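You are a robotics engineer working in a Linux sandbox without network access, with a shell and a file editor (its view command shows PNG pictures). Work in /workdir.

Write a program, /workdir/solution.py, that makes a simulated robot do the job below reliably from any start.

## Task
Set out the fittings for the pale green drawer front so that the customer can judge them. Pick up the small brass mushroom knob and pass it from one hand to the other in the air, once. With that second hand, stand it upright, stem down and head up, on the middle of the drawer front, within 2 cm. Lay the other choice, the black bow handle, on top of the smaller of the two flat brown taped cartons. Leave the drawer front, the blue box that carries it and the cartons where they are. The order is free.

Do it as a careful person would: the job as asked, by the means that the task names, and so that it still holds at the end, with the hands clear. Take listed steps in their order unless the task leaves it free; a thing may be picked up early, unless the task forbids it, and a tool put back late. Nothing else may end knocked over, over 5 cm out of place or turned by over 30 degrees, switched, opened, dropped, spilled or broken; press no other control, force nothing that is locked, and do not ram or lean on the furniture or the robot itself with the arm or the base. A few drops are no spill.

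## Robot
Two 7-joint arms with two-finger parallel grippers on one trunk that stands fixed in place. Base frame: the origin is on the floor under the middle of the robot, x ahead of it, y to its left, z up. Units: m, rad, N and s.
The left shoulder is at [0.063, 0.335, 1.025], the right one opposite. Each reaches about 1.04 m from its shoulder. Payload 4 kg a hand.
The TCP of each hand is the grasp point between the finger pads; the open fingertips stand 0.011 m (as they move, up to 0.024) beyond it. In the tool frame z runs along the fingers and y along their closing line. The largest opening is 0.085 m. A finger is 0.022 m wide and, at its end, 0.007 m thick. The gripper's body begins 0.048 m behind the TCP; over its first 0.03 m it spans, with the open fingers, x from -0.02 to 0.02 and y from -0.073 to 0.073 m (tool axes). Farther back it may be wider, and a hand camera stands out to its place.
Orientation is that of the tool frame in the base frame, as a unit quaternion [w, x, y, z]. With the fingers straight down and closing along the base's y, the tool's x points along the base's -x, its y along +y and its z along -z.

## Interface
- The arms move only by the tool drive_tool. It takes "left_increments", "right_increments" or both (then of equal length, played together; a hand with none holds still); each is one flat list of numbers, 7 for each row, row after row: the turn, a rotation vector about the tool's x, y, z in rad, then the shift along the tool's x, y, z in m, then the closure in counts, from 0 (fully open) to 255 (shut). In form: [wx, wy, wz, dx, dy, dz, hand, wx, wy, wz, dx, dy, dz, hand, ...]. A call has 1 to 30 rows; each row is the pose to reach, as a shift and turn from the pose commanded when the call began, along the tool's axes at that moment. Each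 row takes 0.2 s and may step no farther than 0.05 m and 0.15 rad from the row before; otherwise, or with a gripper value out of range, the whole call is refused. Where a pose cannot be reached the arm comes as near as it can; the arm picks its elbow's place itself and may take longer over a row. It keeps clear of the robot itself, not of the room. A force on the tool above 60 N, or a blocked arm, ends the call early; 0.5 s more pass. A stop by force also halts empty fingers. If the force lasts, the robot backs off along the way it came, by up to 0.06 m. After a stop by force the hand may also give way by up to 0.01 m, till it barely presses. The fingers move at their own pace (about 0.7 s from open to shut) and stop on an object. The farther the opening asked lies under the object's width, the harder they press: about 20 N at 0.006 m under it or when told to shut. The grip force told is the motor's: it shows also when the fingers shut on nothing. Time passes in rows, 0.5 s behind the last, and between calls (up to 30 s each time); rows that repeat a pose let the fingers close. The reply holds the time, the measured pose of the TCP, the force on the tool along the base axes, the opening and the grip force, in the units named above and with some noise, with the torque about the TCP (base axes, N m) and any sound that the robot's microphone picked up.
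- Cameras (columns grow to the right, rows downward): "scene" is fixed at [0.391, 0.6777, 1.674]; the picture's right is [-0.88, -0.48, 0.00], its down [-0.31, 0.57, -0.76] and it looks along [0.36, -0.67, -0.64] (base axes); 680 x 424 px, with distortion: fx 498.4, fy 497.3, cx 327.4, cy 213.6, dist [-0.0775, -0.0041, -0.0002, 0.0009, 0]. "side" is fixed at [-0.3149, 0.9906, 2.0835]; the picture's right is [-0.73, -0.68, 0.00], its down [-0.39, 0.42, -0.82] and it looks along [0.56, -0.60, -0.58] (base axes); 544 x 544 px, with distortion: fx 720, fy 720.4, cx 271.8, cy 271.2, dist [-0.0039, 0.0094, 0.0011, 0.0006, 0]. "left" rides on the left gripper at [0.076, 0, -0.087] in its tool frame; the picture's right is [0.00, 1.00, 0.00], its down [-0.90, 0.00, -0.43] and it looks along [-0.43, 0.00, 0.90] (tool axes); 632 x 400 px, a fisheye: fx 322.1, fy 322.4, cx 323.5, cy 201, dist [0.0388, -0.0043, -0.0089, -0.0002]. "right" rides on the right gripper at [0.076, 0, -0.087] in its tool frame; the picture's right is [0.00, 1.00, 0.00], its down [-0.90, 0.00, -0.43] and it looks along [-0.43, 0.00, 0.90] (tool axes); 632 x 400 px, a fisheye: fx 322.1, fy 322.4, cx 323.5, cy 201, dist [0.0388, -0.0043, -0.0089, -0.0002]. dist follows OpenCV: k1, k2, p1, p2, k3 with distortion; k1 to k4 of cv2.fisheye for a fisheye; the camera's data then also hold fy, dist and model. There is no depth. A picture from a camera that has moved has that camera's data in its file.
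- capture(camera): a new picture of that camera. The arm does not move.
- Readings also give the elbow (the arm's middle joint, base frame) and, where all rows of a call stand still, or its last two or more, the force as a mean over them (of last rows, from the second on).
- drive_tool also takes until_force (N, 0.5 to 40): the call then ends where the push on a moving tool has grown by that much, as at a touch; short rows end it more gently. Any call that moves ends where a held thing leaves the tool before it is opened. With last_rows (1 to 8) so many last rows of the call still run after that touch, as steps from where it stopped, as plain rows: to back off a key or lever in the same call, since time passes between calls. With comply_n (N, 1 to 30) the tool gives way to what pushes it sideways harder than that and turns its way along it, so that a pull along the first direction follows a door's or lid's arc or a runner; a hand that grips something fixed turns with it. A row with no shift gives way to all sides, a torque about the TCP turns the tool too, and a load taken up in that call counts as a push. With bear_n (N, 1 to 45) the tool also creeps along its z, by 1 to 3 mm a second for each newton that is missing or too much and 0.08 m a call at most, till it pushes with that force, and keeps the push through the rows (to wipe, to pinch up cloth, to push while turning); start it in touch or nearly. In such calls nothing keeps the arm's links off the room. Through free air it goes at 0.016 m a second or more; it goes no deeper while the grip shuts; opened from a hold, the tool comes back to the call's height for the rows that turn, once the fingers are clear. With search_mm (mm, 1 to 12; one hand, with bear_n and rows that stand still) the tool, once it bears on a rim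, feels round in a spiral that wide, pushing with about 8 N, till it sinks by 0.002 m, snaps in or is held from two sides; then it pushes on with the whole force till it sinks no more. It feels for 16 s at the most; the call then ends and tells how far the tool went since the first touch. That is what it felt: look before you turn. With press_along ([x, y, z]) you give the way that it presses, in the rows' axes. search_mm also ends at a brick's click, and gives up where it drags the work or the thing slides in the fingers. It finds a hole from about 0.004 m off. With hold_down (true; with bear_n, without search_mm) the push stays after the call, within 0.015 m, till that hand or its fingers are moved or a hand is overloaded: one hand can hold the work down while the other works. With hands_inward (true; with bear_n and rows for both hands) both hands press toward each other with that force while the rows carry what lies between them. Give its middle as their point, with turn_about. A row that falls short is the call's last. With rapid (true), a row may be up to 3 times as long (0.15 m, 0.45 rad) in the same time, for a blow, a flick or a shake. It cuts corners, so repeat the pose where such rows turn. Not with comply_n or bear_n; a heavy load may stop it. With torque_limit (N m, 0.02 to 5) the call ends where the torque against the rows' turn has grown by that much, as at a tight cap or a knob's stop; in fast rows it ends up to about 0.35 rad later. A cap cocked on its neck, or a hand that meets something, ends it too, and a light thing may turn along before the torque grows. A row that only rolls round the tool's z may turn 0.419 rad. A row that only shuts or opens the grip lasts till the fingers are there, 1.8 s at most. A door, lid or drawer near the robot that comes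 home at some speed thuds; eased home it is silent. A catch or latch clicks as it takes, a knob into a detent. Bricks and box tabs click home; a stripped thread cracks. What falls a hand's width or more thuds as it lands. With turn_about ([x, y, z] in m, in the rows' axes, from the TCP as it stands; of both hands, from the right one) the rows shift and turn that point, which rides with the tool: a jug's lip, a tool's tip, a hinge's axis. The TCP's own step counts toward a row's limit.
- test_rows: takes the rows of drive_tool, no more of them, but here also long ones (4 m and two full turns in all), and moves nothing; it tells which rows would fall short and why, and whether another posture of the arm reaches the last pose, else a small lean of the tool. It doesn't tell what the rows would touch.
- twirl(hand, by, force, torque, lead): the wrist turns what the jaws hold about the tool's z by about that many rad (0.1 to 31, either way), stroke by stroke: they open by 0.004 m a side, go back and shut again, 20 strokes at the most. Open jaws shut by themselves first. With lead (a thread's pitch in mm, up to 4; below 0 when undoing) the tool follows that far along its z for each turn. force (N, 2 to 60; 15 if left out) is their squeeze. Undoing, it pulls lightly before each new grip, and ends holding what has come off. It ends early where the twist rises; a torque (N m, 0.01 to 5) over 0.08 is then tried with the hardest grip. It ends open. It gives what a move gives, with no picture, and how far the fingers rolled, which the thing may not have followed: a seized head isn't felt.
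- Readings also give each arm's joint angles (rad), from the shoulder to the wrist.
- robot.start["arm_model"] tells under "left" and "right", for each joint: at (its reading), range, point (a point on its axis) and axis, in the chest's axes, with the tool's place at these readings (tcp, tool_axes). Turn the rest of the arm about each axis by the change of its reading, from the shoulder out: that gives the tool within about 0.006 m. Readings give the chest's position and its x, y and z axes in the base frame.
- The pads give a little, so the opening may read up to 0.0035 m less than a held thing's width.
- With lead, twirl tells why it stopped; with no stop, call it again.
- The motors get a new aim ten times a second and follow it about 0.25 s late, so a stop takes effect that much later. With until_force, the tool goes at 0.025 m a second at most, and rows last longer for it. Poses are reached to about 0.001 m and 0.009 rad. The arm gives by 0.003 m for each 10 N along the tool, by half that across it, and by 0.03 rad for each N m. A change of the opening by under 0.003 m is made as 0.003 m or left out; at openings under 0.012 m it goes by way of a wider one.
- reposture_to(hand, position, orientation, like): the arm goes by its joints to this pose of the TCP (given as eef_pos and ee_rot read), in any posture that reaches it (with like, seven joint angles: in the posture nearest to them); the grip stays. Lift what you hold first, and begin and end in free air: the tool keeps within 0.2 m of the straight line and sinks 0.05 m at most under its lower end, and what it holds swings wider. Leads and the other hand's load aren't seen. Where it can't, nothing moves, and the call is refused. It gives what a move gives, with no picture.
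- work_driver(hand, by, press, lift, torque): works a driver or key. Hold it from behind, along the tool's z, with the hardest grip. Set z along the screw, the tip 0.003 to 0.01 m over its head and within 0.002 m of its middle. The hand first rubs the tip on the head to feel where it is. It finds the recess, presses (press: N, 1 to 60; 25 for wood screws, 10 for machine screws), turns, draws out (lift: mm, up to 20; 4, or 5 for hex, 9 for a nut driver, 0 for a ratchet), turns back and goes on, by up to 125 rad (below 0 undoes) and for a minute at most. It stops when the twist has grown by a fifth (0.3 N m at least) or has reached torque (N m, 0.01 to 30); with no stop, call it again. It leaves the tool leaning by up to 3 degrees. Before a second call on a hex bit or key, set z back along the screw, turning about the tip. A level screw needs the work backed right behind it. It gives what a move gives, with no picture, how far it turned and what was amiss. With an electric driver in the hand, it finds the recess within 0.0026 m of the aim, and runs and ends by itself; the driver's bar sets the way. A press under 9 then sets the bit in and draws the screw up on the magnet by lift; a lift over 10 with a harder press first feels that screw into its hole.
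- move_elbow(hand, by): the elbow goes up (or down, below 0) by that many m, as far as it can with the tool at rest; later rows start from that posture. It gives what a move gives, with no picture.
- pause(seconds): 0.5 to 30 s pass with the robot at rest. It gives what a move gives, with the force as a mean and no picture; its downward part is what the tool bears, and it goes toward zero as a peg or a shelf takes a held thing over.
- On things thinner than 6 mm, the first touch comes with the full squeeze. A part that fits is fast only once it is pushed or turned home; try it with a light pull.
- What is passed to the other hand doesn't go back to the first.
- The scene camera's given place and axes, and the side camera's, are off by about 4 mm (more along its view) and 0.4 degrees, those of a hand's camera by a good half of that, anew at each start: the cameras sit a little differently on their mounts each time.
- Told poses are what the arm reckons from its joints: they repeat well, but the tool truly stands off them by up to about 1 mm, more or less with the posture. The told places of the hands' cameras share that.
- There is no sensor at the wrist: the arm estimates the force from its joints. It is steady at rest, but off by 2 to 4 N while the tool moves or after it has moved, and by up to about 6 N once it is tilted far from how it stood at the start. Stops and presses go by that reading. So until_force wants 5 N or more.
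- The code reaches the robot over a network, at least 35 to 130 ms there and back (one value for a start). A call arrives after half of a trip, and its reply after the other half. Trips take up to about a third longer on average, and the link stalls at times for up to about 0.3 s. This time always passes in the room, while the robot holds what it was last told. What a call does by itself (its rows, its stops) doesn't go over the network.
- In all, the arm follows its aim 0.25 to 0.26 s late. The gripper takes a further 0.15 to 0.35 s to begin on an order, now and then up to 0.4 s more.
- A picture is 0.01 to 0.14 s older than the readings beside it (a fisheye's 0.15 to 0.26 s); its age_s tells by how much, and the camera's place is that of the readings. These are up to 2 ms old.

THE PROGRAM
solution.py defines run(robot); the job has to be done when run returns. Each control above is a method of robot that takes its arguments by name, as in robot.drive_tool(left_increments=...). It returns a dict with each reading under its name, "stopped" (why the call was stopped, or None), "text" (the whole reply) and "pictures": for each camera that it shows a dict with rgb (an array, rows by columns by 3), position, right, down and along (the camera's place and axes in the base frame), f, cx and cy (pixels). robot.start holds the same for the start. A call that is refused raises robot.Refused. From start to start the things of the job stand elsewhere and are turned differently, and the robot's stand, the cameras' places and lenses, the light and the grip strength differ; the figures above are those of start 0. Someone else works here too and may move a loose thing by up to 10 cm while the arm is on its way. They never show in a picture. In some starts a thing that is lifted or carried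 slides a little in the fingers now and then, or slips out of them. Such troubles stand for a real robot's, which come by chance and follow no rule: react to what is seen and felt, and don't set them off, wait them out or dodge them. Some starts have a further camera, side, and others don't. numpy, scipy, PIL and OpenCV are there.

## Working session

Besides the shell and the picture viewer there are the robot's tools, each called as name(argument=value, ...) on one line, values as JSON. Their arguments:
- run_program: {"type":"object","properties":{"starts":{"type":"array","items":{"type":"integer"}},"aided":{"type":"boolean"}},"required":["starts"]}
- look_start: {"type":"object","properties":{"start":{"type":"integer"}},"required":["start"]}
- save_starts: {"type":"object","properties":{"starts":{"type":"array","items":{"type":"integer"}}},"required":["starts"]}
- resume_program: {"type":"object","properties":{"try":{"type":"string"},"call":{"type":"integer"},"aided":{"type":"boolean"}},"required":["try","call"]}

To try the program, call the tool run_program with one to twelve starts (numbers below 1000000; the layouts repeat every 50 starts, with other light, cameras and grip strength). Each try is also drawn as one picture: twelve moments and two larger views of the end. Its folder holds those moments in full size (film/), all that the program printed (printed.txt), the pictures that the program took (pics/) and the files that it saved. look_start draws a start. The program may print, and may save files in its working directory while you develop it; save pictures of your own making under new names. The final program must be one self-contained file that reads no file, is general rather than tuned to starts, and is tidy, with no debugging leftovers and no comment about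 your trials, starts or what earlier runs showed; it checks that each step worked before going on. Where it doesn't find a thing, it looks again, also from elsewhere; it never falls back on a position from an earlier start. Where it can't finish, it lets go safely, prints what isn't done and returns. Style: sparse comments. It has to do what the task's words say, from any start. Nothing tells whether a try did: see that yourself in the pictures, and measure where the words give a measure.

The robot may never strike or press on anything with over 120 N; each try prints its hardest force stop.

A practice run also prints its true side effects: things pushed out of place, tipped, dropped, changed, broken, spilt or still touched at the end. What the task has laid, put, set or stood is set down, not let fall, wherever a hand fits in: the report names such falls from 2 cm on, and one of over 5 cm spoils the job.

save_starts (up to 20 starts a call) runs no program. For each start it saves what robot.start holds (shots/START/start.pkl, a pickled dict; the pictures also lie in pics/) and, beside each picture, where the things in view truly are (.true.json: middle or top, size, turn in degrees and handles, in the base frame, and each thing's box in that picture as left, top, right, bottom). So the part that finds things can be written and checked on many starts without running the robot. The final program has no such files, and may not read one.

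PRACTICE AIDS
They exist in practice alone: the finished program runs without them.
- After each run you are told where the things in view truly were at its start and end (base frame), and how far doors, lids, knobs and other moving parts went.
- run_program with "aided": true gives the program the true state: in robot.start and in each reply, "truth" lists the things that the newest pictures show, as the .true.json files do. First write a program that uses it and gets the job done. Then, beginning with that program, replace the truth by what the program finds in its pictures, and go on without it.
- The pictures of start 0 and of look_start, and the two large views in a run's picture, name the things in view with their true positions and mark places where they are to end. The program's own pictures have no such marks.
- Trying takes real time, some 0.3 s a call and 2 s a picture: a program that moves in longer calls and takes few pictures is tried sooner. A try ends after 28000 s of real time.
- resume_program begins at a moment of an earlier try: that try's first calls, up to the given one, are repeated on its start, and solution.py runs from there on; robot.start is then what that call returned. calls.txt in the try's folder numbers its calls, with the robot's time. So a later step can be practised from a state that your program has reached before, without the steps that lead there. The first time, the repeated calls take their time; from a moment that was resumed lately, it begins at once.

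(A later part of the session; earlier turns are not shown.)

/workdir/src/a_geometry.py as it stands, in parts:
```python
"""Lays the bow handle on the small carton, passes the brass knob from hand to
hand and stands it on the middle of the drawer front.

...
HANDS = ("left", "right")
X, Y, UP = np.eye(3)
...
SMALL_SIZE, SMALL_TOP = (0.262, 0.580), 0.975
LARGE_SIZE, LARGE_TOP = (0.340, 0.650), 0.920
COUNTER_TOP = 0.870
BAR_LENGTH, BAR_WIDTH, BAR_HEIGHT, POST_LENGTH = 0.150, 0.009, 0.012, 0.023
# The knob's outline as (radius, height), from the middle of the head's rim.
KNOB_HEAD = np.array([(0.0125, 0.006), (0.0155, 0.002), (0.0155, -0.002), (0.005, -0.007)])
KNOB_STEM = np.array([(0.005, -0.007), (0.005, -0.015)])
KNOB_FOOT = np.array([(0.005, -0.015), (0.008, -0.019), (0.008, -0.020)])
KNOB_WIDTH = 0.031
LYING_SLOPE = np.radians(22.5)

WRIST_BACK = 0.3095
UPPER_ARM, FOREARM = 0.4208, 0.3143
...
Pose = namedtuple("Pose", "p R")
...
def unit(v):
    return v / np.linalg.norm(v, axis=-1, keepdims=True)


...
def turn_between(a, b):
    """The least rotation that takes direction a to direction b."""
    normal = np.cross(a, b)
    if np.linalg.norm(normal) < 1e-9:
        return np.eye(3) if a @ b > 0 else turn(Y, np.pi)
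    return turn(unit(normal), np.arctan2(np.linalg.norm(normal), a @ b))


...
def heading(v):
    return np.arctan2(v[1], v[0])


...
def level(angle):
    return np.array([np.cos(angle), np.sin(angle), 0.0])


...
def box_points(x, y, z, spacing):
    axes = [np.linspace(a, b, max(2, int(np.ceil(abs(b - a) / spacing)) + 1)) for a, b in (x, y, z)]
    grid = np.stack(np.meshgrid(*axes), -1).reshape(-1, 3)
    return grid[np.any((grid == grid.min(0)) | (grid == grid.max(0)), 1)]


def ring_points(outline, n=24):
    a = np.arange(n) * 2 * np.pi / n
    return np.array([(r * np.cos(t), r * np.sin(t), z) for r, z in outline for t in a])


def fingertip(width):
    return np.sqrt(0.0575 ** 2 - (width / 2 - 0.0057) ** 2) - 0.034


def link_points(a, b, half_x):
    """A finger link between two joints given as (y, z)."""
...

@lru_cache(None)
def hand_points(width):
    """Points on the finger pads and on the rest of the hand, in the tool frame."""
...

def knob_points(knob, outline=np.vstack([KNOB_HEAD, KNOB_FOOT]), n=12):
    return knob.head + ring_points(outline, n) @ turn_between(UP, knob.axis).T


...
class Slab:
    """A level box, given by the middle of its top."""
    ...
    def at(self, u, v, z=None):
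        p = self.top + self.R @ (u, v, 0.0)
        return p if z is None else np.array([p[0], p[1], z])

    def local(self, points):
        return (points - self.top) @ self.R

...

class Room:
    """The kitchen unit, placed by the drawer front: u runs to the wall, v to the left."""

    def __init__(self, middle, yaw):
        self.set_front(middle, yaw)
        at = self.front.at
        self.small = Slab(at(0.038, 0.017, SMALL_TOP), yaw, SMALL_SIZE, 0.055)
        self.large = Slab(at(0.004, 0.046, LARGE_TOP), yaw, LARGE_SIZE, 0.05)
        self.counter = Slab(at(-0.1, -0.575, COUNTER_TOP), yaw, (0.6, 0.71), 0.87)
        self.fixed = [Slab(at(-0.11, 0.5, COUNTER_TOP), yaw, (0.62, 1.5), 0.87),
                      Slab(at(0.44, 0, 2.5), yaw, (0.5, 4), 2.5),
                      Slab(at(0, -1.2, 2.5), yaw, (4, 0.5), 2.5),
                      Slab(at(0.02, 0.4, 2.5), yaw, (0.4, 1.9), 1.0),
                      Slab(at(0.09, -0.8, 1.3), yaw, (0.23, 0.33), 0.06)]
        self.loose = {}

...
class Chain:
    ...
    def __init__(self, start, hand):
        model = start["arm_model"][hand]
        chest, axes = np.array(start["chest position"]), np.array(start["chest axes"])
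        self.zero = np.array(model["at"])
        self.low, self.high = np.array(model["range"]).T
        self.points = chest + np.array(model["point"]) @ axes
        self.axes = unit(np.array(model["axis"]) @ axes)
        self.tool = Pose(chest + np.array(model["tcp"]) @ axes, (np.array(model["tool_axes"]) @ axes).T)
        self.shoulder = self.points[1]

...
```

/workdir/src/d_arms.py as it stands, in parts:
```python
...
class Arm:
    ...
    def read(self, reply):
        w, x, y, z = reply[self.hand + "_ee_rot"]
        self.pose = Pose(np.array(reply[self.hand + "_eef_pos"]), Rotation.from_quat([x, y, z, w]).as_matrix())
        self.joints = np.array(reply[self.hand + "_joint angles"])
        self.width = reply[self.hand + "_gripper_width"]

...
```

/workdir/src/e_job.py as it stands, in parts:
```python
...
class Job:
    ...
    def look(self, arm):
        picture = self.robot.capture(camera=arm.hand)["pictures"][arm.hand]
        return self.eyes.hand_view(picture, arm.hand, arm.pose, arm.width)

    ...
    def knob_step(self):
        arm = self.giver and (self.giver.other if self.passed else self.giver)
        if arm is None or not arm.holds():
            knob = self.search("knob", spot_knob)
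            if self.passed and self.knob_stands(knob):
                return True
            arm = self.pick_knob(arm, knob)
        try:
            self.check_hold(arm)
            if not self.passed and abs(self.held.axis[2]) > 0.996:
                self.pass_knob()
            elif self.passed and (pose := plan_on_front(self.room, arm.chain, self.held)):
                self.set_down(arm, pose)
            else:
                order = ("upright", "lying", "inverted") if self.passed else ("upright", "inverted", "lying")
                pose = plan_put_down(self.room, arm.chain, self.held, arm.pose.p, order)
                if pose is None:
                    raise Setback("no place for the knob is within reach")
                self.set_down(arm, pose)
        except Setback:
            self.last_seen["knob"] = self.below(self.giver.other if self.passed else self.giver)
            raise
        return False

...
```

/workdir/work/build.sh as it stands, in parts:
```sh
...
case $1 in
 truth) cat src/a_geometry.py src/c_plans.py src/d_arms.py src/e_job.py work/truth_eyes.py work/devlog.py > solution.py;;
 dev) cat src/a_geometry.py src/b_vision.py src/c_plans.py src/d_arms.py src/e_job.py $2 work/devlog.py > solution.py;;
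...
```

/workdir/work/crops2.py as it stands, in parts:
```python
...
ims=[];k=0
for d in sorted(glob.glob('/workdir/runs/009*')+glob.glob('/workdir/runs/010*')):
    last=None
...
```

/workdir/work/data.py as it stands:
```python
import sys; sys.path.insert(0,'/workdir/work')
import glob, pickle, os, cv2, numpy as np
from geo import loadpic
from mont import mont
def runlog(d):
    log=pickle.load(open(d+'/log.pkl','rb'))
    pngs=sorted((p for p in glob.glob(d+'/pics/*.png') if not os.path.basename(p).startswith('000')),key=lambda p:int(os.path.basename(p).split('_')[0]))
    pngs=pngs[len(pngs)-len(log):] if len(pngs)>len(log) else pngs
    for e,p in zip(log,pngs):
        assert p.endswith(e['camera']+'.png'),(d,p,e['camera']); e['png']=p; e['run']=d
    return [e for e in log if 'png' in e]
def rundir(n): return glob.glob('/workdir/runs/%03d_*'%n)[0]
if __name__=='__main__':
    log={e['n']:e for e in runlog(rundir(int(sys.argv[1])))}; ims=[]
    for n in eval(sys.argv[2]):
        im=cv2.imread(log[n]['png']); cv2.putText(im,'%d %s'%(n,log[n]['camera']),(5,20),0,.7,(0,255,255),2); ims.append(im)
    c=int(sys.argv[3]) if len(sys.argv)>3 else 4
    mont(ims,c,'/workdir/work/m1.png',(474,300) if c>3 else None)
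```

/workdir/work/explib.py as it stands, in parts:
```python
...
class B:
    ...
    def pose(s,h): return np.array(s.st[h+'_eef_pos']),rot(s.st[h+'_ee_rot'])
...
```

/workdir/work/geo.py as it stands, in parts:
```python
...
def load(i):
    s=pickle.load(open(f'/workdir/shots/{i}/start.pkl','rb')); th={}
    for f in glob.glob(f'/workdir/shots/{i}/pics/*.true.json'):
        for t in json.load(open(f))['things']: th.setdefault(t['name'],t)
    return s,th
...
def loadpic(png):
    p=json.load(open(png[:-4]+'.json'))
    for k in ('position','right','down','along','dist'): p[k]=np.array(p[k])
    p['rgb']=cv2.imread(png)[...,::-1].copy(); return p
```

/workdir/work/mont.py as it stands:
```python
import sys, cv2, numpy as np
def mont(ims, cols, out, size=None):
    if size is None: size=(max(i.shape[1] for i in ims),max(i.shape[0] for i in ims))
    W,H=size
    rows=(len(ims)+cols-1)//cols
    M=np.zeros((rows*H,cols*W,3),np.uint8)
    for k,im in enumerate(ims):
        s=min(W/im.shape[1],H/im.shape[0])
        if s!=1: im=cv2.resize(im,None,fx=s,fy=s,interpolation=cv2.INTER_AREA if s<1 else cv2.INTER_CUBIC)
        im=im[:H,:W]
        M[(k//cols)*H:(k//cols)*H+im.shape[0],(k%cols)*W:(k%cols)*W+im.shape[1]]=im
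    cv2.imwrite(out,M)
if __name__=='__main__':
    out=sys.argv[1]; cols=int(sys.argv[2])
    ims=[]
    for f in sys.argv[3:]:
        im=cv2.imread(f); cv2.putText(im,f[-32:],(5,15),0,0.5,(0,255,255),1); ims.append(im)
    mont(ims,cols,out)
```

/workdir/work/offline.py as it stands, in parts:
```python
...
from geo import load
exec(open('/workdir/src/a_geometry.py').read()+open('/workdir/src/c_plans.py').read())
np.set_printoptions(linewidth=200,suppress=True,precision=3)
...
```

```bash
cd /workdir; cp -r src work/src_ctx2; python3 - <<'E'
import re
s=open('src/a_geometry.py').read()
old=s[s.index('@lru_cache(None)\ndef hand_points'):s.index('def knob_points')]
new='''def finger_parts(width):
    """Convex parts of the two fingers as points in the tool frame, the pads first."""
    half, tip = width / 2, fingertip(width)
    joint = np.array([half + 0.0075, tip - 0.0445])
    outer, pivot = joint + (0.018, -0.0065), np.array([0.0132, -0.0785])
    crank = np.array([0.0306, -0.0845]) + 0.0318 * level(heading(joint - pivot) - 1.0)[:2]
    parts = [np.vstack([box_points((-0.011, 0.011), (half, half + 0.007), (tip - 0.037, tip), 0.008),
                        box_points((-0.007, 0.007), (half + 0.008, half + 0.013), (tip - 0.037, tip - 0.007), 0.01)]),
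             link_points(joint, outer, 0.014), link_points(outer, crank, 0.014),
             link_points(pivot, (joint + pivot) / 2, 0.0195), link_points((joint + pivot) / 2, joint, 0.016)]
    return [part * (1, side, 1) for part in parts for side in (1, -1)]


@lru_cache(None)
def hand_points(width):
    """Points on the finger pads and on the rest of the hand, in the tool frame."""
    fingers = finger_parts(width)
    body = [box_points((-0.02, 0.02), (-0.04, 0.04), (-0.1, -0.07), 0.02),
            box_points((-0.014, 0.014), (-0.015, 0.015), (-0.07, -0.052), 0.015),
            box_points((-0.055, -0.035), (-0.018, 0.018), (-0.124, -0.086), 0.01),
            box_points((0.06, 0.099), (-0.018, 0.018), (-0.123, -0.086), 0.02),
            box_points((0.04, 0.081), (-0.047, 0.047), (-0.186, -0.134), 0.026),
            ring_points([(0.039, z) for z in np.arange(-0.26, -0.099, 0.02)], 12),
            ring_points([(0.05, z) for z in (-0.28, -0.31, -0.34)], 10)]
    return np.vstack(fingers[:2]), np.vstack(fingers[2:] + body)


'''
s=s.replace(old,new)
old=s[s.index("# The knob's outline"):s.index('WRIST_BACK =')]
new='''# The knob's outline as (radius, height), from the middle of the head's rim.
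KNOB_OUTLINE = np.array([(0, 6), (13.3, 6), (15.5, 0.5), (5.5, -8), (5.5, -15), (9, -20), (0, -20)]) / 1000
KNOB_WIDTH = 0.031
LYING_SLOPE = np.radians(18)

'''
s=s.replace(old,new)
s=s.replace('''def knob_points(knob, outline=np.vstack([KNOB_HEAD, KNOB_FOOT]), n=12):
    return knob.head + ring_points(outline, n) @ turn_between(UP, knob.axis).T''','''def knob_points(knob, n=12):
    return knob.head + ring_points(KNOB_OUTLINE[[1, 2, 5]], n) @ turn_between(UP, knob.axis).T''')
s=s.replace("LARGE_SIZE, LARGE_TOP = (0.340, 0.650), 0.920","LARGE_SIZE, LARGE_TOP = (0.310, 0.660), 0.920")
s=s.replace("self.large = Slab(at(0.004, 0.046, LARGE_TOP), yaw, LARGE_SIZE, 0.05)","self.large = Slab(at(-0.002, 0.053, LARGE_TOP), yaw + 0.035, LARGE_SIZE, 0.05)")
open('src/a_geometry.py','w').write(s)
E
cat > src/b_vision.py <<'E'


# Seeing

Contour = namedtuple("Contour", "points steps sides")
SCATTER = np.vstack([np.zeros(6), np.random.default_rng(0).uniform(-1, 1, (255, 6))])


class View:
    """A picture with its camera; that of a hand also knows where the hand is."""

    def __init__(self, picture, pose=None, width=None, mount_error=np.zeros(3)):
        self.eye, self.pose = np.array(picture["position"], float), pose
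        self.axes = np.stack([picture[name] for name in ("right", "down", "along")], 1)
        self.focal, self.centre = np.array([picture["f"], picture["fy"]]), np.array([picture["cx"], picture["cy"]])
        self.dist, self.fisheye = picture["dist"], picture["model"] == "fisheye"
        self.log = cv2.GaussianBlur(np.log(picture["rgb"].astype(np.float32) + 6), (0, 0), 0.7)
        self.open = np.ones(self.log.shape[:2], np.float32)
        if pose is not None:
            self.eye += pose.R @ mount_error
            for part in finger_parts(width):
                corners = np.rint(self.project(pose.p + part @ pose.R.T)).astype(np.int32)
                cv2.fillConvexPoly(self.open, cv2.convexHull(corners), 0)
        self.open = cv2.erode(self.open, np.ones((5, 5)), borderValue=0)
        red, green, blue = cv2.split(self.log - np.median(self.log[::4, ::4], (0, 1)))
        self.tones = {"green": np.clip(green - np.maximum(red, blue), -0.1, 0.1), "yellow": green - blue,
                      "brown": np.clip(red - green, 0, 0.25), "dark": -(red + green + blue) / 3}

    def project(self, points):
        x, y, z = np.moveaxis((points - self.eye) @ self.axes, -1, 0)
        k = self.dist
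        if self.fisheye:
            r = np.hypot(x, y) + 1e-9
            t = np.minimum(np.arctan2(r, z), 1.4)
            scale = t * np.polyval([k[3], k[2], k[1], k[0], 1], t * t) / r
            return np.stack([x * scale, y * scale], -1) * self.focal + self.centre
        z = np.maximum(z, np.hypot(x, y) / 1.3 + 1e-9)
        x, y = x / z, y / z
        r2 = x * x + y * y
        scale = np.polyval([k[4], k[1], k[0], 1], r2) + 2 * (k[2] * y + k[3] * x)
        return np.stack([x * scale + k[3] * r2, y * scale + k[2] * r2], -1) * self.focal + self.centre

    def sample(self, image, points):
        """An image's values at rows of points in the room; zero outside it."""
        return cv2.remap(image, self.project(points).astype(np.float32), None, cv2.INTER_LINEAR)

    def pixels(self, length, at):
        return length * self.focal[0] / np.linalg.norm(at - self.eye)

    def sees(self, points, solids=()):
        seen = self.sample(self.open, np.atleast_2d(points)[None] if points.ndim < 3 else points) > 0.5
        for solid in solids:
            seen &= ~solid.hides(self.eye, points)
        return seen.reshape(points.shape[:-1])

    def edges(self, tone):
        """For each pixel: its edge's direction as a doubled angle, and the slope of a tone."""
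        gx, gy = (cv2.Sobel(self.log, -1, *order) / 8 for order in ((1, 0), (0, 1)))
        turned = np.dstack([(gx * gx - gy * gy).mean(2), (2 * gx * gy).mean(2)])
        strength = np.linalg.norm(turned, axis=2, keepdims=True) ** 0.5
        slope = np.dstack([cv2.Sobel(self.tones[tone], -1, *order) / 8 for order in ((1, 0), (0, 1))])
        slope /= np.linalg.norm(slope, axis=2, keepdims=True) + SLOPE_FLOOR[tone]
        return np.dstack([turned / (strength * (strength + 0.04) + 1e-9), slope]) * self.open[..., None]

    def support(self, edges, contour, moved=None):
        """How well each point of a contour, or of moved copies of it, lies on an edge; and its length in pixels."""
        along = self.project(contour.points + contour.steps / 2) - self.project(contour.points - contour.steps / 2)
        lengths = np.linalg.norm(along, axis=-1) + 1e-9
        x, y = along[:, 1] / lengths, -along[:, 0] / lengths
        wanted = np.stack([x * x - y * y, 2 * x * y, x * contour.sides, y * contour.sides], -1)
        return (self.sample(edges, contour.points[None] if moved is None else moved) * wanted).sum(-1), lengths


SLOPE_FLOOR = {"green": 0.02, "yellow": 0.04, "brown": 0.02, "dark": 0.08}


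def outline_sides(points, steps, outward, eye):
    return np.sign((np.cross(steps, outward) * (points - eye)).sum(-1))


def joined(contours):
    return Contour(*map(np.concatenate, zip(*contours)))


def box_contour(frame, half, eye, spacing):
    """The edges of a box that face an eye."""
    eye_in_box, edges = frame.R.T @ (eye - frame.p), []
    for a, b, c in ((0, 1, 2), (1, 2, 0), (2, 0, 1)):
        n = max(1, round(2 * half[a] / spacing))
        for signs in product((-1, 1), repeat=2):
            outward = np.zeros(3)
            outward[[b, c]] = signs
            facing = (eye_in_box * outward > half).sum()
            if facing:
                steps = np.tile(frame.R[:, a] * 2 * half[a] / n, (n, 1))
                points = frame.p + frame.R @ (outward * half) + steps * (np.arange(n) - (n - 1) / 2)[:, None]
                edges.append((points, steps, outline_sides(points, steps, frame.R @ outward, eye) * (facing == 1)))
    return joined(edges)


def knob_contour(frame, eye, n=36):
    """The knob's circles and flanks that an eye sees."""
    eye = frame.R.T @ (eye - frame.p)
    rings = ring_points(KNOB_OUTLINE, n).reshape(-1, n, 3)
    flanks, around = np.diff(rings, axis=0), np.cross(UP, ring_points([(2 * np.pi / n, 0)], n))
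    normals = unit(np.cross(flanks, around))
    facing = ((eye - rings[:-1]) * normals).sum(-1) > 0
    parts = []
    for k in range(1, len(rings) - 1):
        before, after = facing[k - 1], facing[k]
        seen = before | after if normals[k - 1, 0] @ flanks[k, 0] < 0 else before & after
        parts.append((rings[k][seen], around[seen] * KNOB_OUTLINE[k, 0], (normals[k - 1] + normals[k])[seen], (before != after)[seen]))
        turns = after & ~(np.roll(after, 1) & np.roll(after, -1))
        for share in (0.17, 0.5, 0.83):
            parts.append(((rings[k] + share * flanks[k])[turns], flanks[k][turns] / 3, normals[k][turns], turns[turns]))
    points, steps, outward, is_outline = joined_rows(parts)
    seen = np.ones(len(points), bool)
    for radius, height in KNOB_OUTLINE[[2, 5]]:
        share = (height - points[:, 2]) / (eye[2] - points[:, 2] + 1e-9)
        within = np.linalg.norm((points + share[:, None] * (eye - points))[:, :2], axis=1) < radius - 0.0002
        seen &= ~(within & (share > 1e-6))
        is_outline &= ~within
    sides = outline_sides(points, steps, outward, eye) * is_outline
    return Contour(frame.p + points[seen] @ frame.R.T, steps[seen] @ frame.R.T, sides[seen])


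def joined_rows(parts):
    return map(np.concatenate, zip(*parts))


def settle(view, edges, shape, frame, moves, rounds=7, shrink=0.6):
    """Moves a shape by ever smaller steps till its contour lies on the edges in the picture.

    Each row of moves is a shift and a turn in which, and by about which, the frame may be off.
    """
    for scale in shrink ** np.arange(rounds):
        contour = shape(frame, view.eye)
        steps = scale * SCATTER[:, :len(moves)] @ moves
        turns = Rotation.from_rotvec(steps[:, 3:]).as_matrix()
        moved = frame.p + steps[:, None, :3] + (contour.points - frame.p) @ turns.transpose(0, 2, 1)
        blur = view.pixels(0.2 * scale * np.linalg.norm(moves[:, :3], axis=1).max(), frame.p)
        support, lengths = view.support(cv2.GaussianBlur(edges, (0, 0), blur) if blur > 0.5 else edges, contour, moved)
        best = steps[np.argsort(support @ lengths)[-3:]].mean(0)
        frame = Pose(frame.p + best[:3], Rotation.from_rotvec(best[3:]).as_matrix() @ frame.R)
    return frame


def level_moves(shift, spin=0.0):
    return np.array([(shift, 0, 0, 0, 0, 0), (0, shift, 0, 0, 0, 0), (0, 0, 0, 0, 0, spin)])[:3 if spin else 2]


class Eyes:
    """Knows the cameras, and how far those of the hands sit off their told places."""

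    # Edges of a pad, in mm from the middle of its tip, and whether the picture gets darker or lighter across them.
    PAD_EDGES = (((11, 7, -33.6), (11, 7, -11.1), -1), ((11, 1.75, -33.6), (11, 1.75, -4.1), 1),
                 ((11, 2.75, -35.6), (11, 6, -35.6), -1), ((11, 2.75, -1.1), (11, 5, -1.1), 0),
                 ((-8, 0, 1.4), (8, 0, 1.4), 0), ((-10.05, 0, -32.6), (-10.05, 0, -4.1), 0))

    def __init__(self, start, arms):
        self.fixed = [camera for camera in start["pictures"] if camera not in HANDS]
        self.mount_errors = {arm.hand: self.mount_error(View(start["pictures"][arm.hand]), arm.pose, arm.width) for arm in arms}

    def mount_error(self, view, pose, width):
        """The camera's shift, in the tool frame, that puts the pads where it sees them."""
        tip = np.array([0, width / 2, fingertip(width)])
        lines = np.array([(tip + np.linspace(a, b, 8) / 1000) * (1, side, 1) for side in (1, -1) for a, b, _ in self.PAD_EDGES])
        signs = np.repeat([side * sign for side in (1, -1) for _, _, sign in self.PAD_EDGES], 8)
        lines = pose.p + lines @ pose.R.T
        across = unit(np.gradient(view.project(lines), axis=1)).reshape(-1, 2)[:, ::-1] * (-1, 1)
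        slope = np.dstack(np.gradient(-view.tones["dark"])[::-1])
        error = np.zeros(3)
        for span, n in ((0.008, 23), (0.001, 7), (0.0003, 5)):
            shifts = error + np.array(list(product(np.linspace(-span, span, n), repeat=3)))
            g = (view.sample(slope, lines.reshape(-1, 3) - (shifts @ pose.R.T)[:, None]) * across).sum(-1)
            error = shifts[((np.sqrt(abs(g) + 0.01) - 0.1) * np.where(signs, signs * np.sign(g), 1)).sum(1).argmax()]
        return error

    def hand_view(self, picture, arm):
        return View(picture, arm.pose, arm.width, self.mount_errors[arm.hand])
E
python3 - <<'E'
s=open('/workdir/src/a_geometry.py').read()
s=s.replace('''

class Room:''','''
    def hides(self, eye, points):
        """Whether the box stands between an eye and the points."""
        half = np.r_[self.size, self.height] / 2 - self.rounding / 3
        start = self.local(eye) + UP * self.height / 2
        sight = (points - eye) @ self.R + 1e-12
        a, b = (-half - start) / sight, (half - start) / sight
        enter, leave = np.minimum(a, b).max(-1), np.maximum(a, b).min(-1)
        return (0 < enter) & (enter < leave) & (enter < 0.995)


class Room:''',1)
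open('/workdir/src/a_geometry.py','w').write(s)
E
cat > work/vis.py <<'E'
import sys,time; sys.path.insert(0,'/workdir/work')
from data import *
from geo import load
exec(open('/workdir/src/a_geometry.py').read()+open('/workdir/src/b_vision.py').read()+open('/workdir/src/c_plans.py').read())
np.set_printoptions(linewidth=200,suppress=True,precision=3)
class A:
    def __init__(s,r,h):
        w,x,y,z=r[h+'_ee_rot']; s.hand=h; s.pose=Pose(np.array(r[h+'_eef_pos']),Rotation.from_quat([x,y,z,w]).as_matrix()); s.width=r[h+'_gripper_width']
@lru_cache(None)
def eyes_of(d):
    pics={p.split('000_')[1][:-4]:loadpic(p) for p in glob.glob(d+'/pics/000_*.png')}
    n=int(d.split('start')[1]); s,th=load(n%50)
    if os.path.exists(d+'/start.pkl'): s=pickle.load(open(d+'/start.pkl','rb'))
    else: assert n<50
    return Eyes(dict(s,pictures=pics or s['pictures']),[A(s,h) for h in HANDS]),th
def view_of(e):
    pic=loadpic(e['png']); ey,th=eyes_of(e['run'])
    return ey.hand_view(pic,A(e,e['camera'])) if e['camera'] in HANDS else View(pic)
def thing(e,name):
    t=[t for t in e['truth'] or [] if t['name']==name]; return t[0] if t else None
def true_room(d):
    D=eyes_of(d)[1]['drawer front']; return Room(D['centre'],np.radians(D['yaw']))
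def entries(*pats):
    return [e for p in pats for d in sorted(glob.glob('/workdir/runs/%s*'%p)) if os.path.exists(d+'/log.pkl') for e in runlog(d)]
def crop(e,v,at,size,contours=(),px=210,text=''):
    im=cv2.imread(e['png']); c=v.project(at); h=v.pixels(size,at); sc=px/(2*h)
    M=np.array([[sc,0,px/2-sc*c[0]],[0,sc,px/2-sc*c[1]]]); im=cv2.warpAffine(im,M,(px,px),flags=cv2.INTER_CUBIC)
    im=np.clip(im*(1.0 if im.mean()>90 else 90/max(im.mean(),30)),0,255).astype(np.uint8)
    for ct in contours:
        for p,s in zip(v.project(ct.points),ct.sides): cv2.circle(im,tuple(np.rint((M@[*p,1])*16).astype(int).tolist()),12,(255,255,0) if s else (255,0,255),-1,cv2.LINE_AA,4)
    cv2.putText(im,'%s:%d %s'%(e['run'].split('runs/')[1].replace('_start','/'),e['n'],text),(2,12),0,.38,(0,255,255),1); return im
E
cat > work/t1.py <<'E'
from vis import *
for d in sorted(glob.glob('/workdir/runs/010*')): print(d,os.listdir(d+'/pics')[:0],{k:(v*1e3).round(1) for k,v in eyes_of(d)[0].mount_errors.items()})
ims=[];last=None
for e in entries('009','010'):
    t=thing(e,'brass knob')
    if not t or e['camera'] not in HANDS or 5<t['tilt']<175: continue
    v=view_of(e); c=np.array(t['centre']); r=np.linalg.norm(c-v.eye)
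    if r>.32 or not v.sees(c): continue
    ax=UP*(1 if t['tilt']<90 else -1); f=Pose(c+.007*ax,turn_between(UP,ax)); t0=time.time()
    ed=v.edges('yellow'); g=settle(v,ed,knob_contour,Pose(f.p+[.003,-.002,0],f.R),level_moves(.008)); ct=knob_contour(g,v.eye); s,l=v.support(ed,ct)
    print(e['run'][-7:],e['n'],'r%.2f'%r,t['tilt'],((g.p-f.p)*1e3).round(1)[:2],'%.2f'%(s[0]@l/l.sum()),'%.2fs'%(time.time()-t0))
    ims.append(crop(e,v,c,.026,[ct]))
mont(ims[::2][:54],9,'/workdir/work/m1.png')
E
cd work; python3 t1.py
```

```text
/workdir/runs/010_start1 [] {'left': array([-0.5,  0.2, -2.5]), 'right': array([ 0.5,  0.6, -3.6])}
/workdir/runs/010_start12 [] {'left': array([ 0.5, -0.4, -0.2]), 'right': array([-1.6,  1.8,  1.1])}
/workdir/runs/010_start2 [] {'left': array([ 0.2,  2.5, -1.2]), 'right': array([ 0.2, -1.1,  1.7])}
/workdir/runs/010_start24 [] {'left': array([1.1, 0.2, 2.7]), 'right': array([-0.7, -0.5, -0.9])}
/workdir/runs/010_start29 [] {'left': array([2.3, 1.8, 2. ]), 'right': array([-0.5, -1.6, -0.9])}
/workdir/runs/010_start4 [] {'left': array([ 2. , -1.1,  6.9]), 'right': array([-0.2, -0.4, -2.9])}
_start0 53 r0.19 0 [ 0.6 -2.5] 1.00 0.06s
_start0 55 r0.16 0 [ 1.1 -2.9] 0.92 0.07s
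_start0 57 r0.13 0 [ 1.  -2.9] 0.87 0.07s
_start0 61 r0.14 2 [ 1.2 -2.3] 0.75 0.07s
_start0 67 r0.28 180 [ 0.3 -2.1] 1.05 0.07s
_start0 70 r0.19 180 [ 0.5 -2. ] 0.94 0.07s
_start0 72 r0.15 180 [ 1.  -1.9] 1.02 0.07s
_start0 74 r0.13 180 [ 0.6 -2. ] 0.70 0.07s
_start0 78 r0.13 180 [ 2. -2.] 0.92 0.07s
_start0 103 r0.25 180 [ 0.5 -1. ] 0.74 0.07s
_start0 107 r0.19 180 [1.  0.6] 0.97 0.07s
_start0 109 r0.16 180 [1.1 0.4] 1.01 0.07s
_start0 111 r0.13 180 [-0.   0.2] 1.17 0.06s
_start0 115 r0.13 180 [-0.5  0.5] 1.01 0.06s
_start1 31 r0.19 0 [-0.1  0.4] 1.00 0.06s
_start1 33 r0.16 0 [-0.8  0.8] 1.04 0.06s
_start1 35 r0.13 0 [-1.   0.3] 0.89 0.06s
_start1 39 r0.13 1 [-1.2  0.7] 0.64 0.06s
_start1 41 r0.13 1 [-1.1  0.9] 0.64 0.06s
_start1 47 r0.29 0 [-0.9  1.5] 0.94 0.05s
_start1 50 r0.20 0 [-2.6  0.2] 1.08 0.05s
_start1 52 r0.16 0 [-1.9 -0.2] 1.08 0.06s
_start1 54 r0.14 0 [-1.8 -0.2] 0.94 0.06s
_start1 58 r0.14 0 [-1.6 -0. ] 0.99 0.06s
_start1 82 r0.30 180 [-0.8  1.6] 0.97 0.06s
_start1 86 r0.19 180 [0.6 0.6] 0.88 0.06s
_start1 88 r0.16 180 [0.5 1. ] 0.97 0.06s
_start1 90 r0.13 180 [0.1 0.5] 1.08 0.06s
_start1 94 r0.13 179 [-0.6 -0.1] 0.89 0.06s
_start1 105 r0.19 180 [-1.3 -0.7] 0.68 0.06s
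_start1 107 r0.16 180 [-0.7 -0.3] 0.87 0.07s
_start1 109 r0.13 180 [-0.7 -0.3] 0.94 0.07s
_start1 113 r0.13 180 [-1.3 -0.4] 0.79 0.07s
start12 64 r0.19 0 [ 0.2 -2.1] 1.01 0.06s
start12 66 r0.16 0 [-0. -2.] 0.98 0.06s
start12 68 r0.13 0 [-0.  -2.2] 0.88 0.07s
start12 72 r0.13 1 [ 0.5 -1.9] 0.63 0.07s
start12 74 r0.13 1 [ 0.6 -1.5] 0.60 0.07s
start12 80 r0.29 0 [ 0.7 -1.3] 0.91 0.06s
start12 83 r0.20 0 [-0.8 -1.9] 1.12 0.06s
start12 85 r0.16 0 [-0.6 -2.3] 1.11 0.06s
start12 87 r0.13 0 [-1.2 -2. ] 1.09 0.06s
start12 91 r0.14 0 [-0.8 -2.4] 1.00 0.07s
start12 109 r0.13 1 [ 0.1 -1.6] 0.81 0.07s
start12 117 r0.29 0 [ 0.7 -1.8] 1.06 0.06s
_start2 31 r0.19 0 [-1.1 -2.5] 1.04 0.06s
_start2 33 r0.16 0 [-0.8 -2.5] 1.04 0.06s
_start2 35 r0.13 0 [-0.6 -2.6] 0.94 0.07s
start24 31 r0.19 0 [ 2.3 -0.1] 1.01 0.06s
start24 33 r0.16 0 [1.9 0.4] 0.97 0.06s
start24 35 r0.14 0 [1.7 0.8] 0.96 0.06s
start24 39 r0.14 0 [1.9 1.3] 0.70 0.06s
start24 41 r0.14 1 [1.8 0.1] 0.82 0.06s
start24 47 r0.28 0 [3.4 1.2] 1.00 0.06s
start24 50 r0.19 0 [1.8 1.5] 0.96 0.06s
start24 52 r0.16 0 [2.2 1.5] 1.02 0.07s
start24 54 r0.13 0 [2.2 1.2] 1.01 0.07s
start24 58 r0.13 0 [2.1 0.4] 0.88 0.07s
start24 65 r0.27 0 [2.6 1.6] 0.99 0.06s
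start24 68 r0.19 0 [0.8 1.6] 0.69 0.06s
start24 70 r0.16 0 [1.9 1.9] 0.45 0.06s
start24 72 r0.13 0 [1.9 1.9] 0.20 0.07s
start24 76 r0.13 0 [1.7 1.1] 0.49 0.07s
start24 92 r0.13 0 [-0.7 -1.2] 0.80 0.07s
start24 100 r0.28 0 [3.  0.4] 1.11 0.06s
_start4 31 r0.18 0 [ 3.1 -3.4] 1.04 0.07s
_start4 33 r0.15 0 [ 3.  -3.1] 1.00 0.07s
_start4 35 r0.12 0 [ 2.5 -3. ] 0.80 0.07s
_start4 39 r0.12 4 [ 2.5 -2.7] 0.61 0.07s
_start4 41 r0.12 4 [ 2.9 -2.7] 0.79 0.07s
_start4 47 r0.28 0 [ 4.2 -2.6] 0.91 0.06s
_start4 50 r0.19 0 [ 2.9 -1.3] 1.06 0.06s
_start4 52 r0.15 0 [ 3.6 -1.8] 1.06 0.06s
_start4 54 r0.13 0 [ 3.3 -2.1] 1.01 0.07s
_start4 58 r0.13 3 [ 2.9 -0.9] 0.84 0.06s
_start4 75 r0.13 4 [-1.1 -0.2] 0.58 0.07s
_start4 83 r0.28 0 [ 4.  -2.6] 1.05 0.06s
```

View /workdir/work/m1.png

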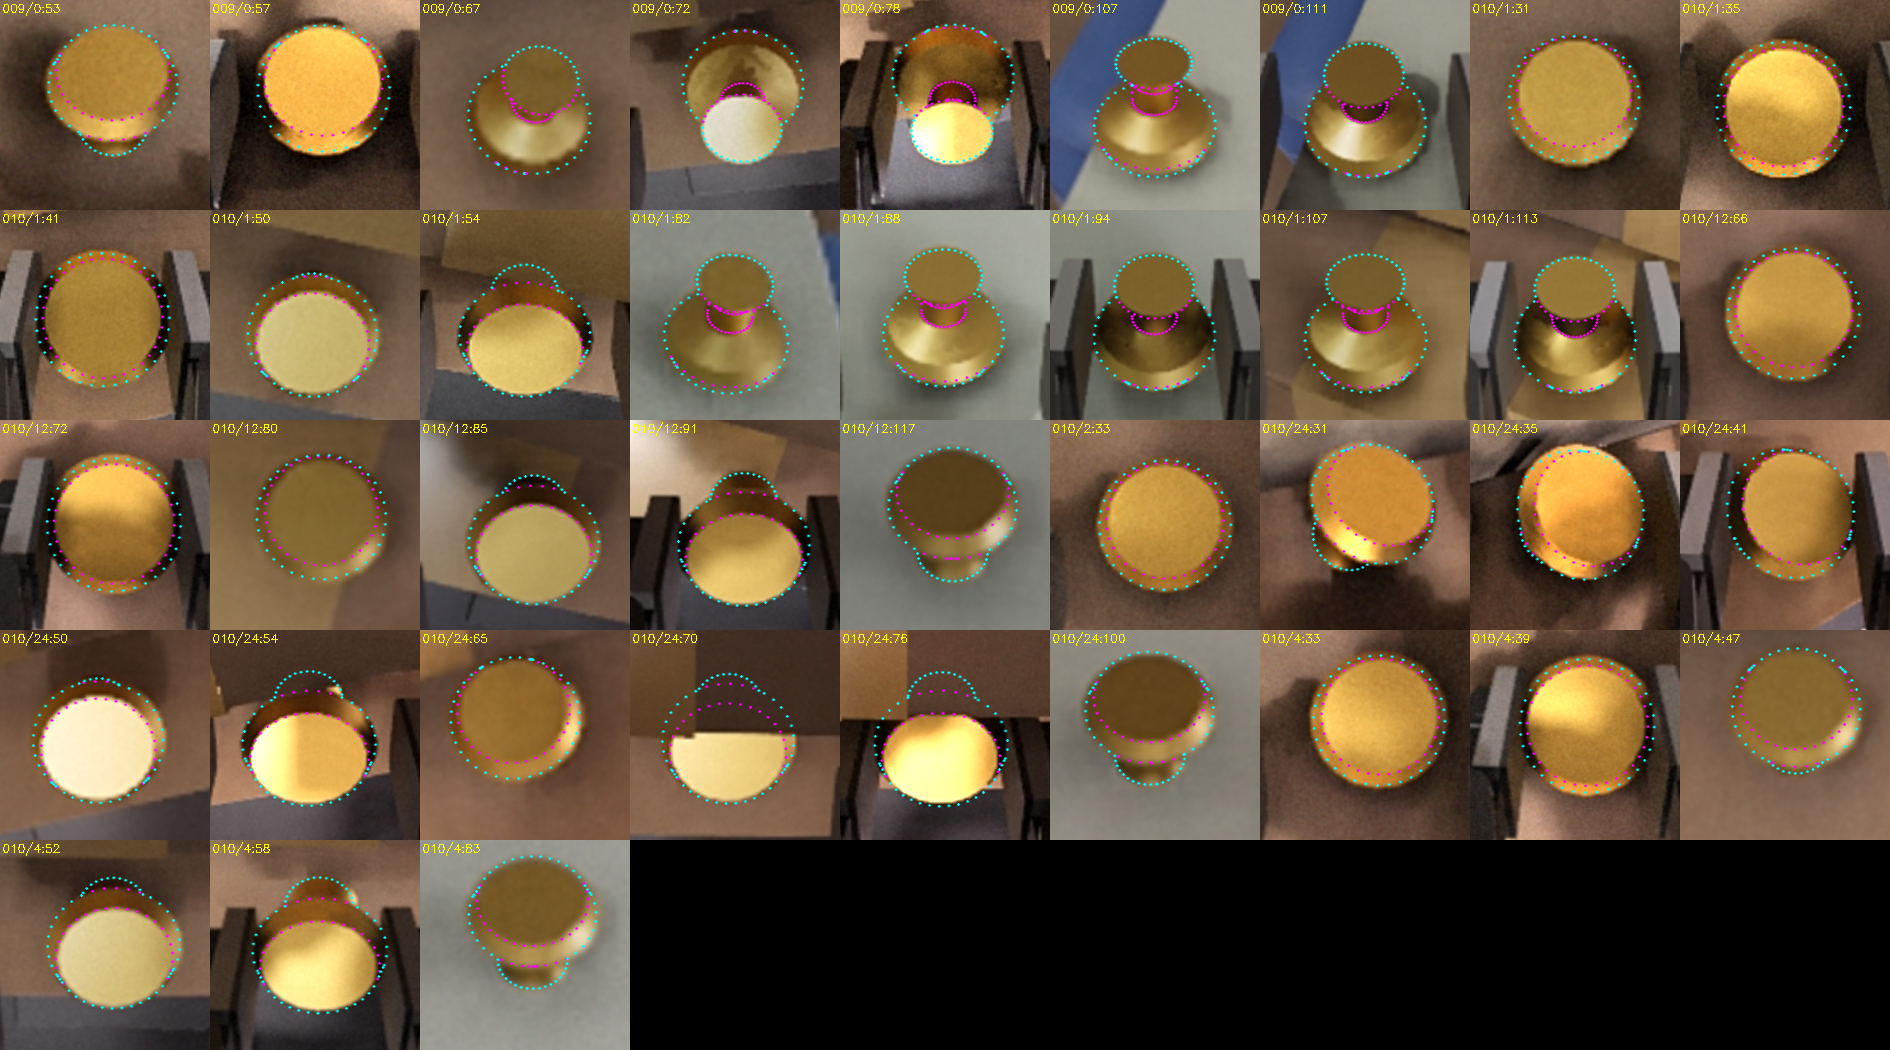

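```bash
cd /workdir/work; cat > t2.py <<'E'
from vis import *
for e in entries('009','010'):
    t=thing(e,'brass knob')
    if not t or e['camera'] not in HANDS or 5<t['tilt']<175 or 'check_hold' not in e['who']: continue
    v=view_of(e); c=np.array(t['centre']); r=np.linalg.norm(c-v.eye)
    if r>.16 or not v.sees(c): continue
    ax=UP*(1 if t['tilt']<90 else -1); f=Pose(c+.007*ax,turn_between(UP,ax))
    ed=v.edges('yellow'); g=settle(v,ed,knob_contour,f,level_moves(.006)); P=v.pose; ey=eyes_of(e['run'])[0]; pic=loadpic(e['png'])
    again=ey.mount_error(View(pic),P,A(e,e['camera']).width)
    print(e['run'][-7:],e['n'],e['camera'],'true',(1e3*(f.p-P.p)@P.R).round(1),'fit',(1e3*(g.p-P.p)@P.R).round(1),'cam',(1e3*(pic['position']-P.p)@P.R).round(1),'err',(1e3*ey.mount_errors[e['camera']]).round(1),'again',(again*1e3).round(1))
E
python3 t2.py
```

```text
_start0 61 left true [-8.   0.1 18.9] fit [-6.8  1.5 20.7] cam [ 75.9   0.4 -86. ] err [-0.9  2.5 -2. ] again [ 0.7  0.9 -6. ]
_start0 78 left true [-0.9  0.2 18.7] fit [ 1.3  1.9 18.7] cam [ 76.1   1.  -86.8] err [-0.9  2.5 -2. ] again [ 0.2  0.5 -4.8]
_start0 115 right true [-8.  -0.1 17. ] fit [-8.1 -0.8 16.7] cam [ 74.8  -0.5 -86.9] err [ 2.2  2.3 -2.3] again [ 4.7  3.1 -4.1]
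_start1 39 left true [-2.4 -0.1 11.2] fit [-3.2 -1.  10.5] cam [ 74.9  -0.6 -87.4] err [-0.5  0.2 -2.5] again [ 4.5  1.3 -6.2]
_start1 41 left true [-2.  -0.2 10.3] fit [-2.9 -0.9  9.5] cam [ 74.6  -0.1 -87.4] err [-0.5  0.2 -2.5] again [ 4.7  1.1 -6. ]
_start1 58 left true [-1.9 -0.7 18.8] fit [-3.5 -1.1 18.8] cam [ 74.9  -0.3 -86.8] err [-0.5  0.2 -2.5] again [ 4.4  1.  -6.9]
_start1 94 right true [-9.4  1.1 18.8] fit [-9.6  0.8 18.2] cam [ 75.1   0.5 -86.6] err [ 0.5  0.6 -3.6] again [ 3.1  0.  -5.6]
_start1 113 right true [-8.   0.3 18. ] fit [-8.5  0.1 16.8] cam [ 74.8   0.4 -86.7] err [ 0.5  0.6 -3.6] again [ 2.9  0.3 -6. ]
start12 72 left true [-0.7 -0.9  9.2] fit [-0.7  1.1  9.2] cam [ 75.3   0.3 -87.6] err [ 0.5 -0.4 -0.2] again [ 4.4 -1.5 -3.1]
start12 74 left true [-0.5 -0.3  8.8] fit [0.  1.2 9.3] cam [ 75.5   0.4 -87.4] err [ 0.5 -0.4 -0.2] again [ 4.2 -1.6 -3.3]
start12 91 left true [-0.8 -0.9 17.5] fit [-2.1  1.  17.5] cam [ 75.1   0.4 -87. ] err [ 0.5 -0.4 -0.2] again [ 4.4 -1.5 -3.6]
start12 109 right true [ 2.3 -0.6 16.7] fit [ 2.   0.4 15.5] cam [ 74.9   0.2 -86.8] err [-1.6  1.8  1.1] again [ 1.3  1.5 -1.5]
start24 39 left true [-3.4 -0.4 17.7] fit [-2.1 -2.3 18.3] cam [ 76.1  -0.8 -86.9] err [1.1 0.2 2.7] again [ 3.1  1.8 -1. ]
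start24 41 left true [-3.9 -1.4 17.8] fit [-2.8 -2.3 18.8] cam [ 76.1  -0.8 -86.9] err [1.1 0.2 2.7] again [ 3.4  2.  -1.2]
start24 58 left true [-1.  -0.5 16.4] fit [ 1.  -1.4 16.4] cam [ 76.2  -0.5 -87. ] err [1.1 0.2 2.7] again [ 2.6  1.5 -1.2]
start24 76 left true [ 0.7 -0.1 17.1] fit [ 2.5 -1.1 17.1] cam [ 76.7  -0.6 -86.8] err [1.1 0.2 2.7] again [2.5 1.5 5.5]
start24 92 right true [ 2.6 -0.4 14.8] fit [ 2.2 -0.4 13.5] cam [ 75.1  -0.4 -86.7] err [-0.7 -0.5 -0.9] again [ 2.9 -0.6 -3.3]
_start4 39 left true [ 1.7 -1.7  9.4] fit [ 3.6  1.  10.9] cam [ 76.1   0.7 -86.3] err [ 2.  -1.1  6.9] again [ 3.2 -2.   3.3]
_start4 41 left true [ 1.1 -1.7  9.7] fit [ 3.3  1.1 11.4] cam [ 76.2   0.8 -86.2] err [ 2.  -1.1  6.9] again [ 3.1 -2.2  3.3]
_start4 58 left true [ 1.1  0.2 15.5] fit [ 4.   1.1 15.5] cam [ 76.4   0.7 -87. ] err [ 2.  -1.1  6.9] again [ 2.9 -2.2  3.5]
_start4 75 right true [ 7.9  0.  14.6] fit [ 7.7 -0.7 13.9] cam [ 75.   -0.2 -86.8] err [-0.2 -0.4 -2.9] again [ 2.9 -0.3 -5.7]
```

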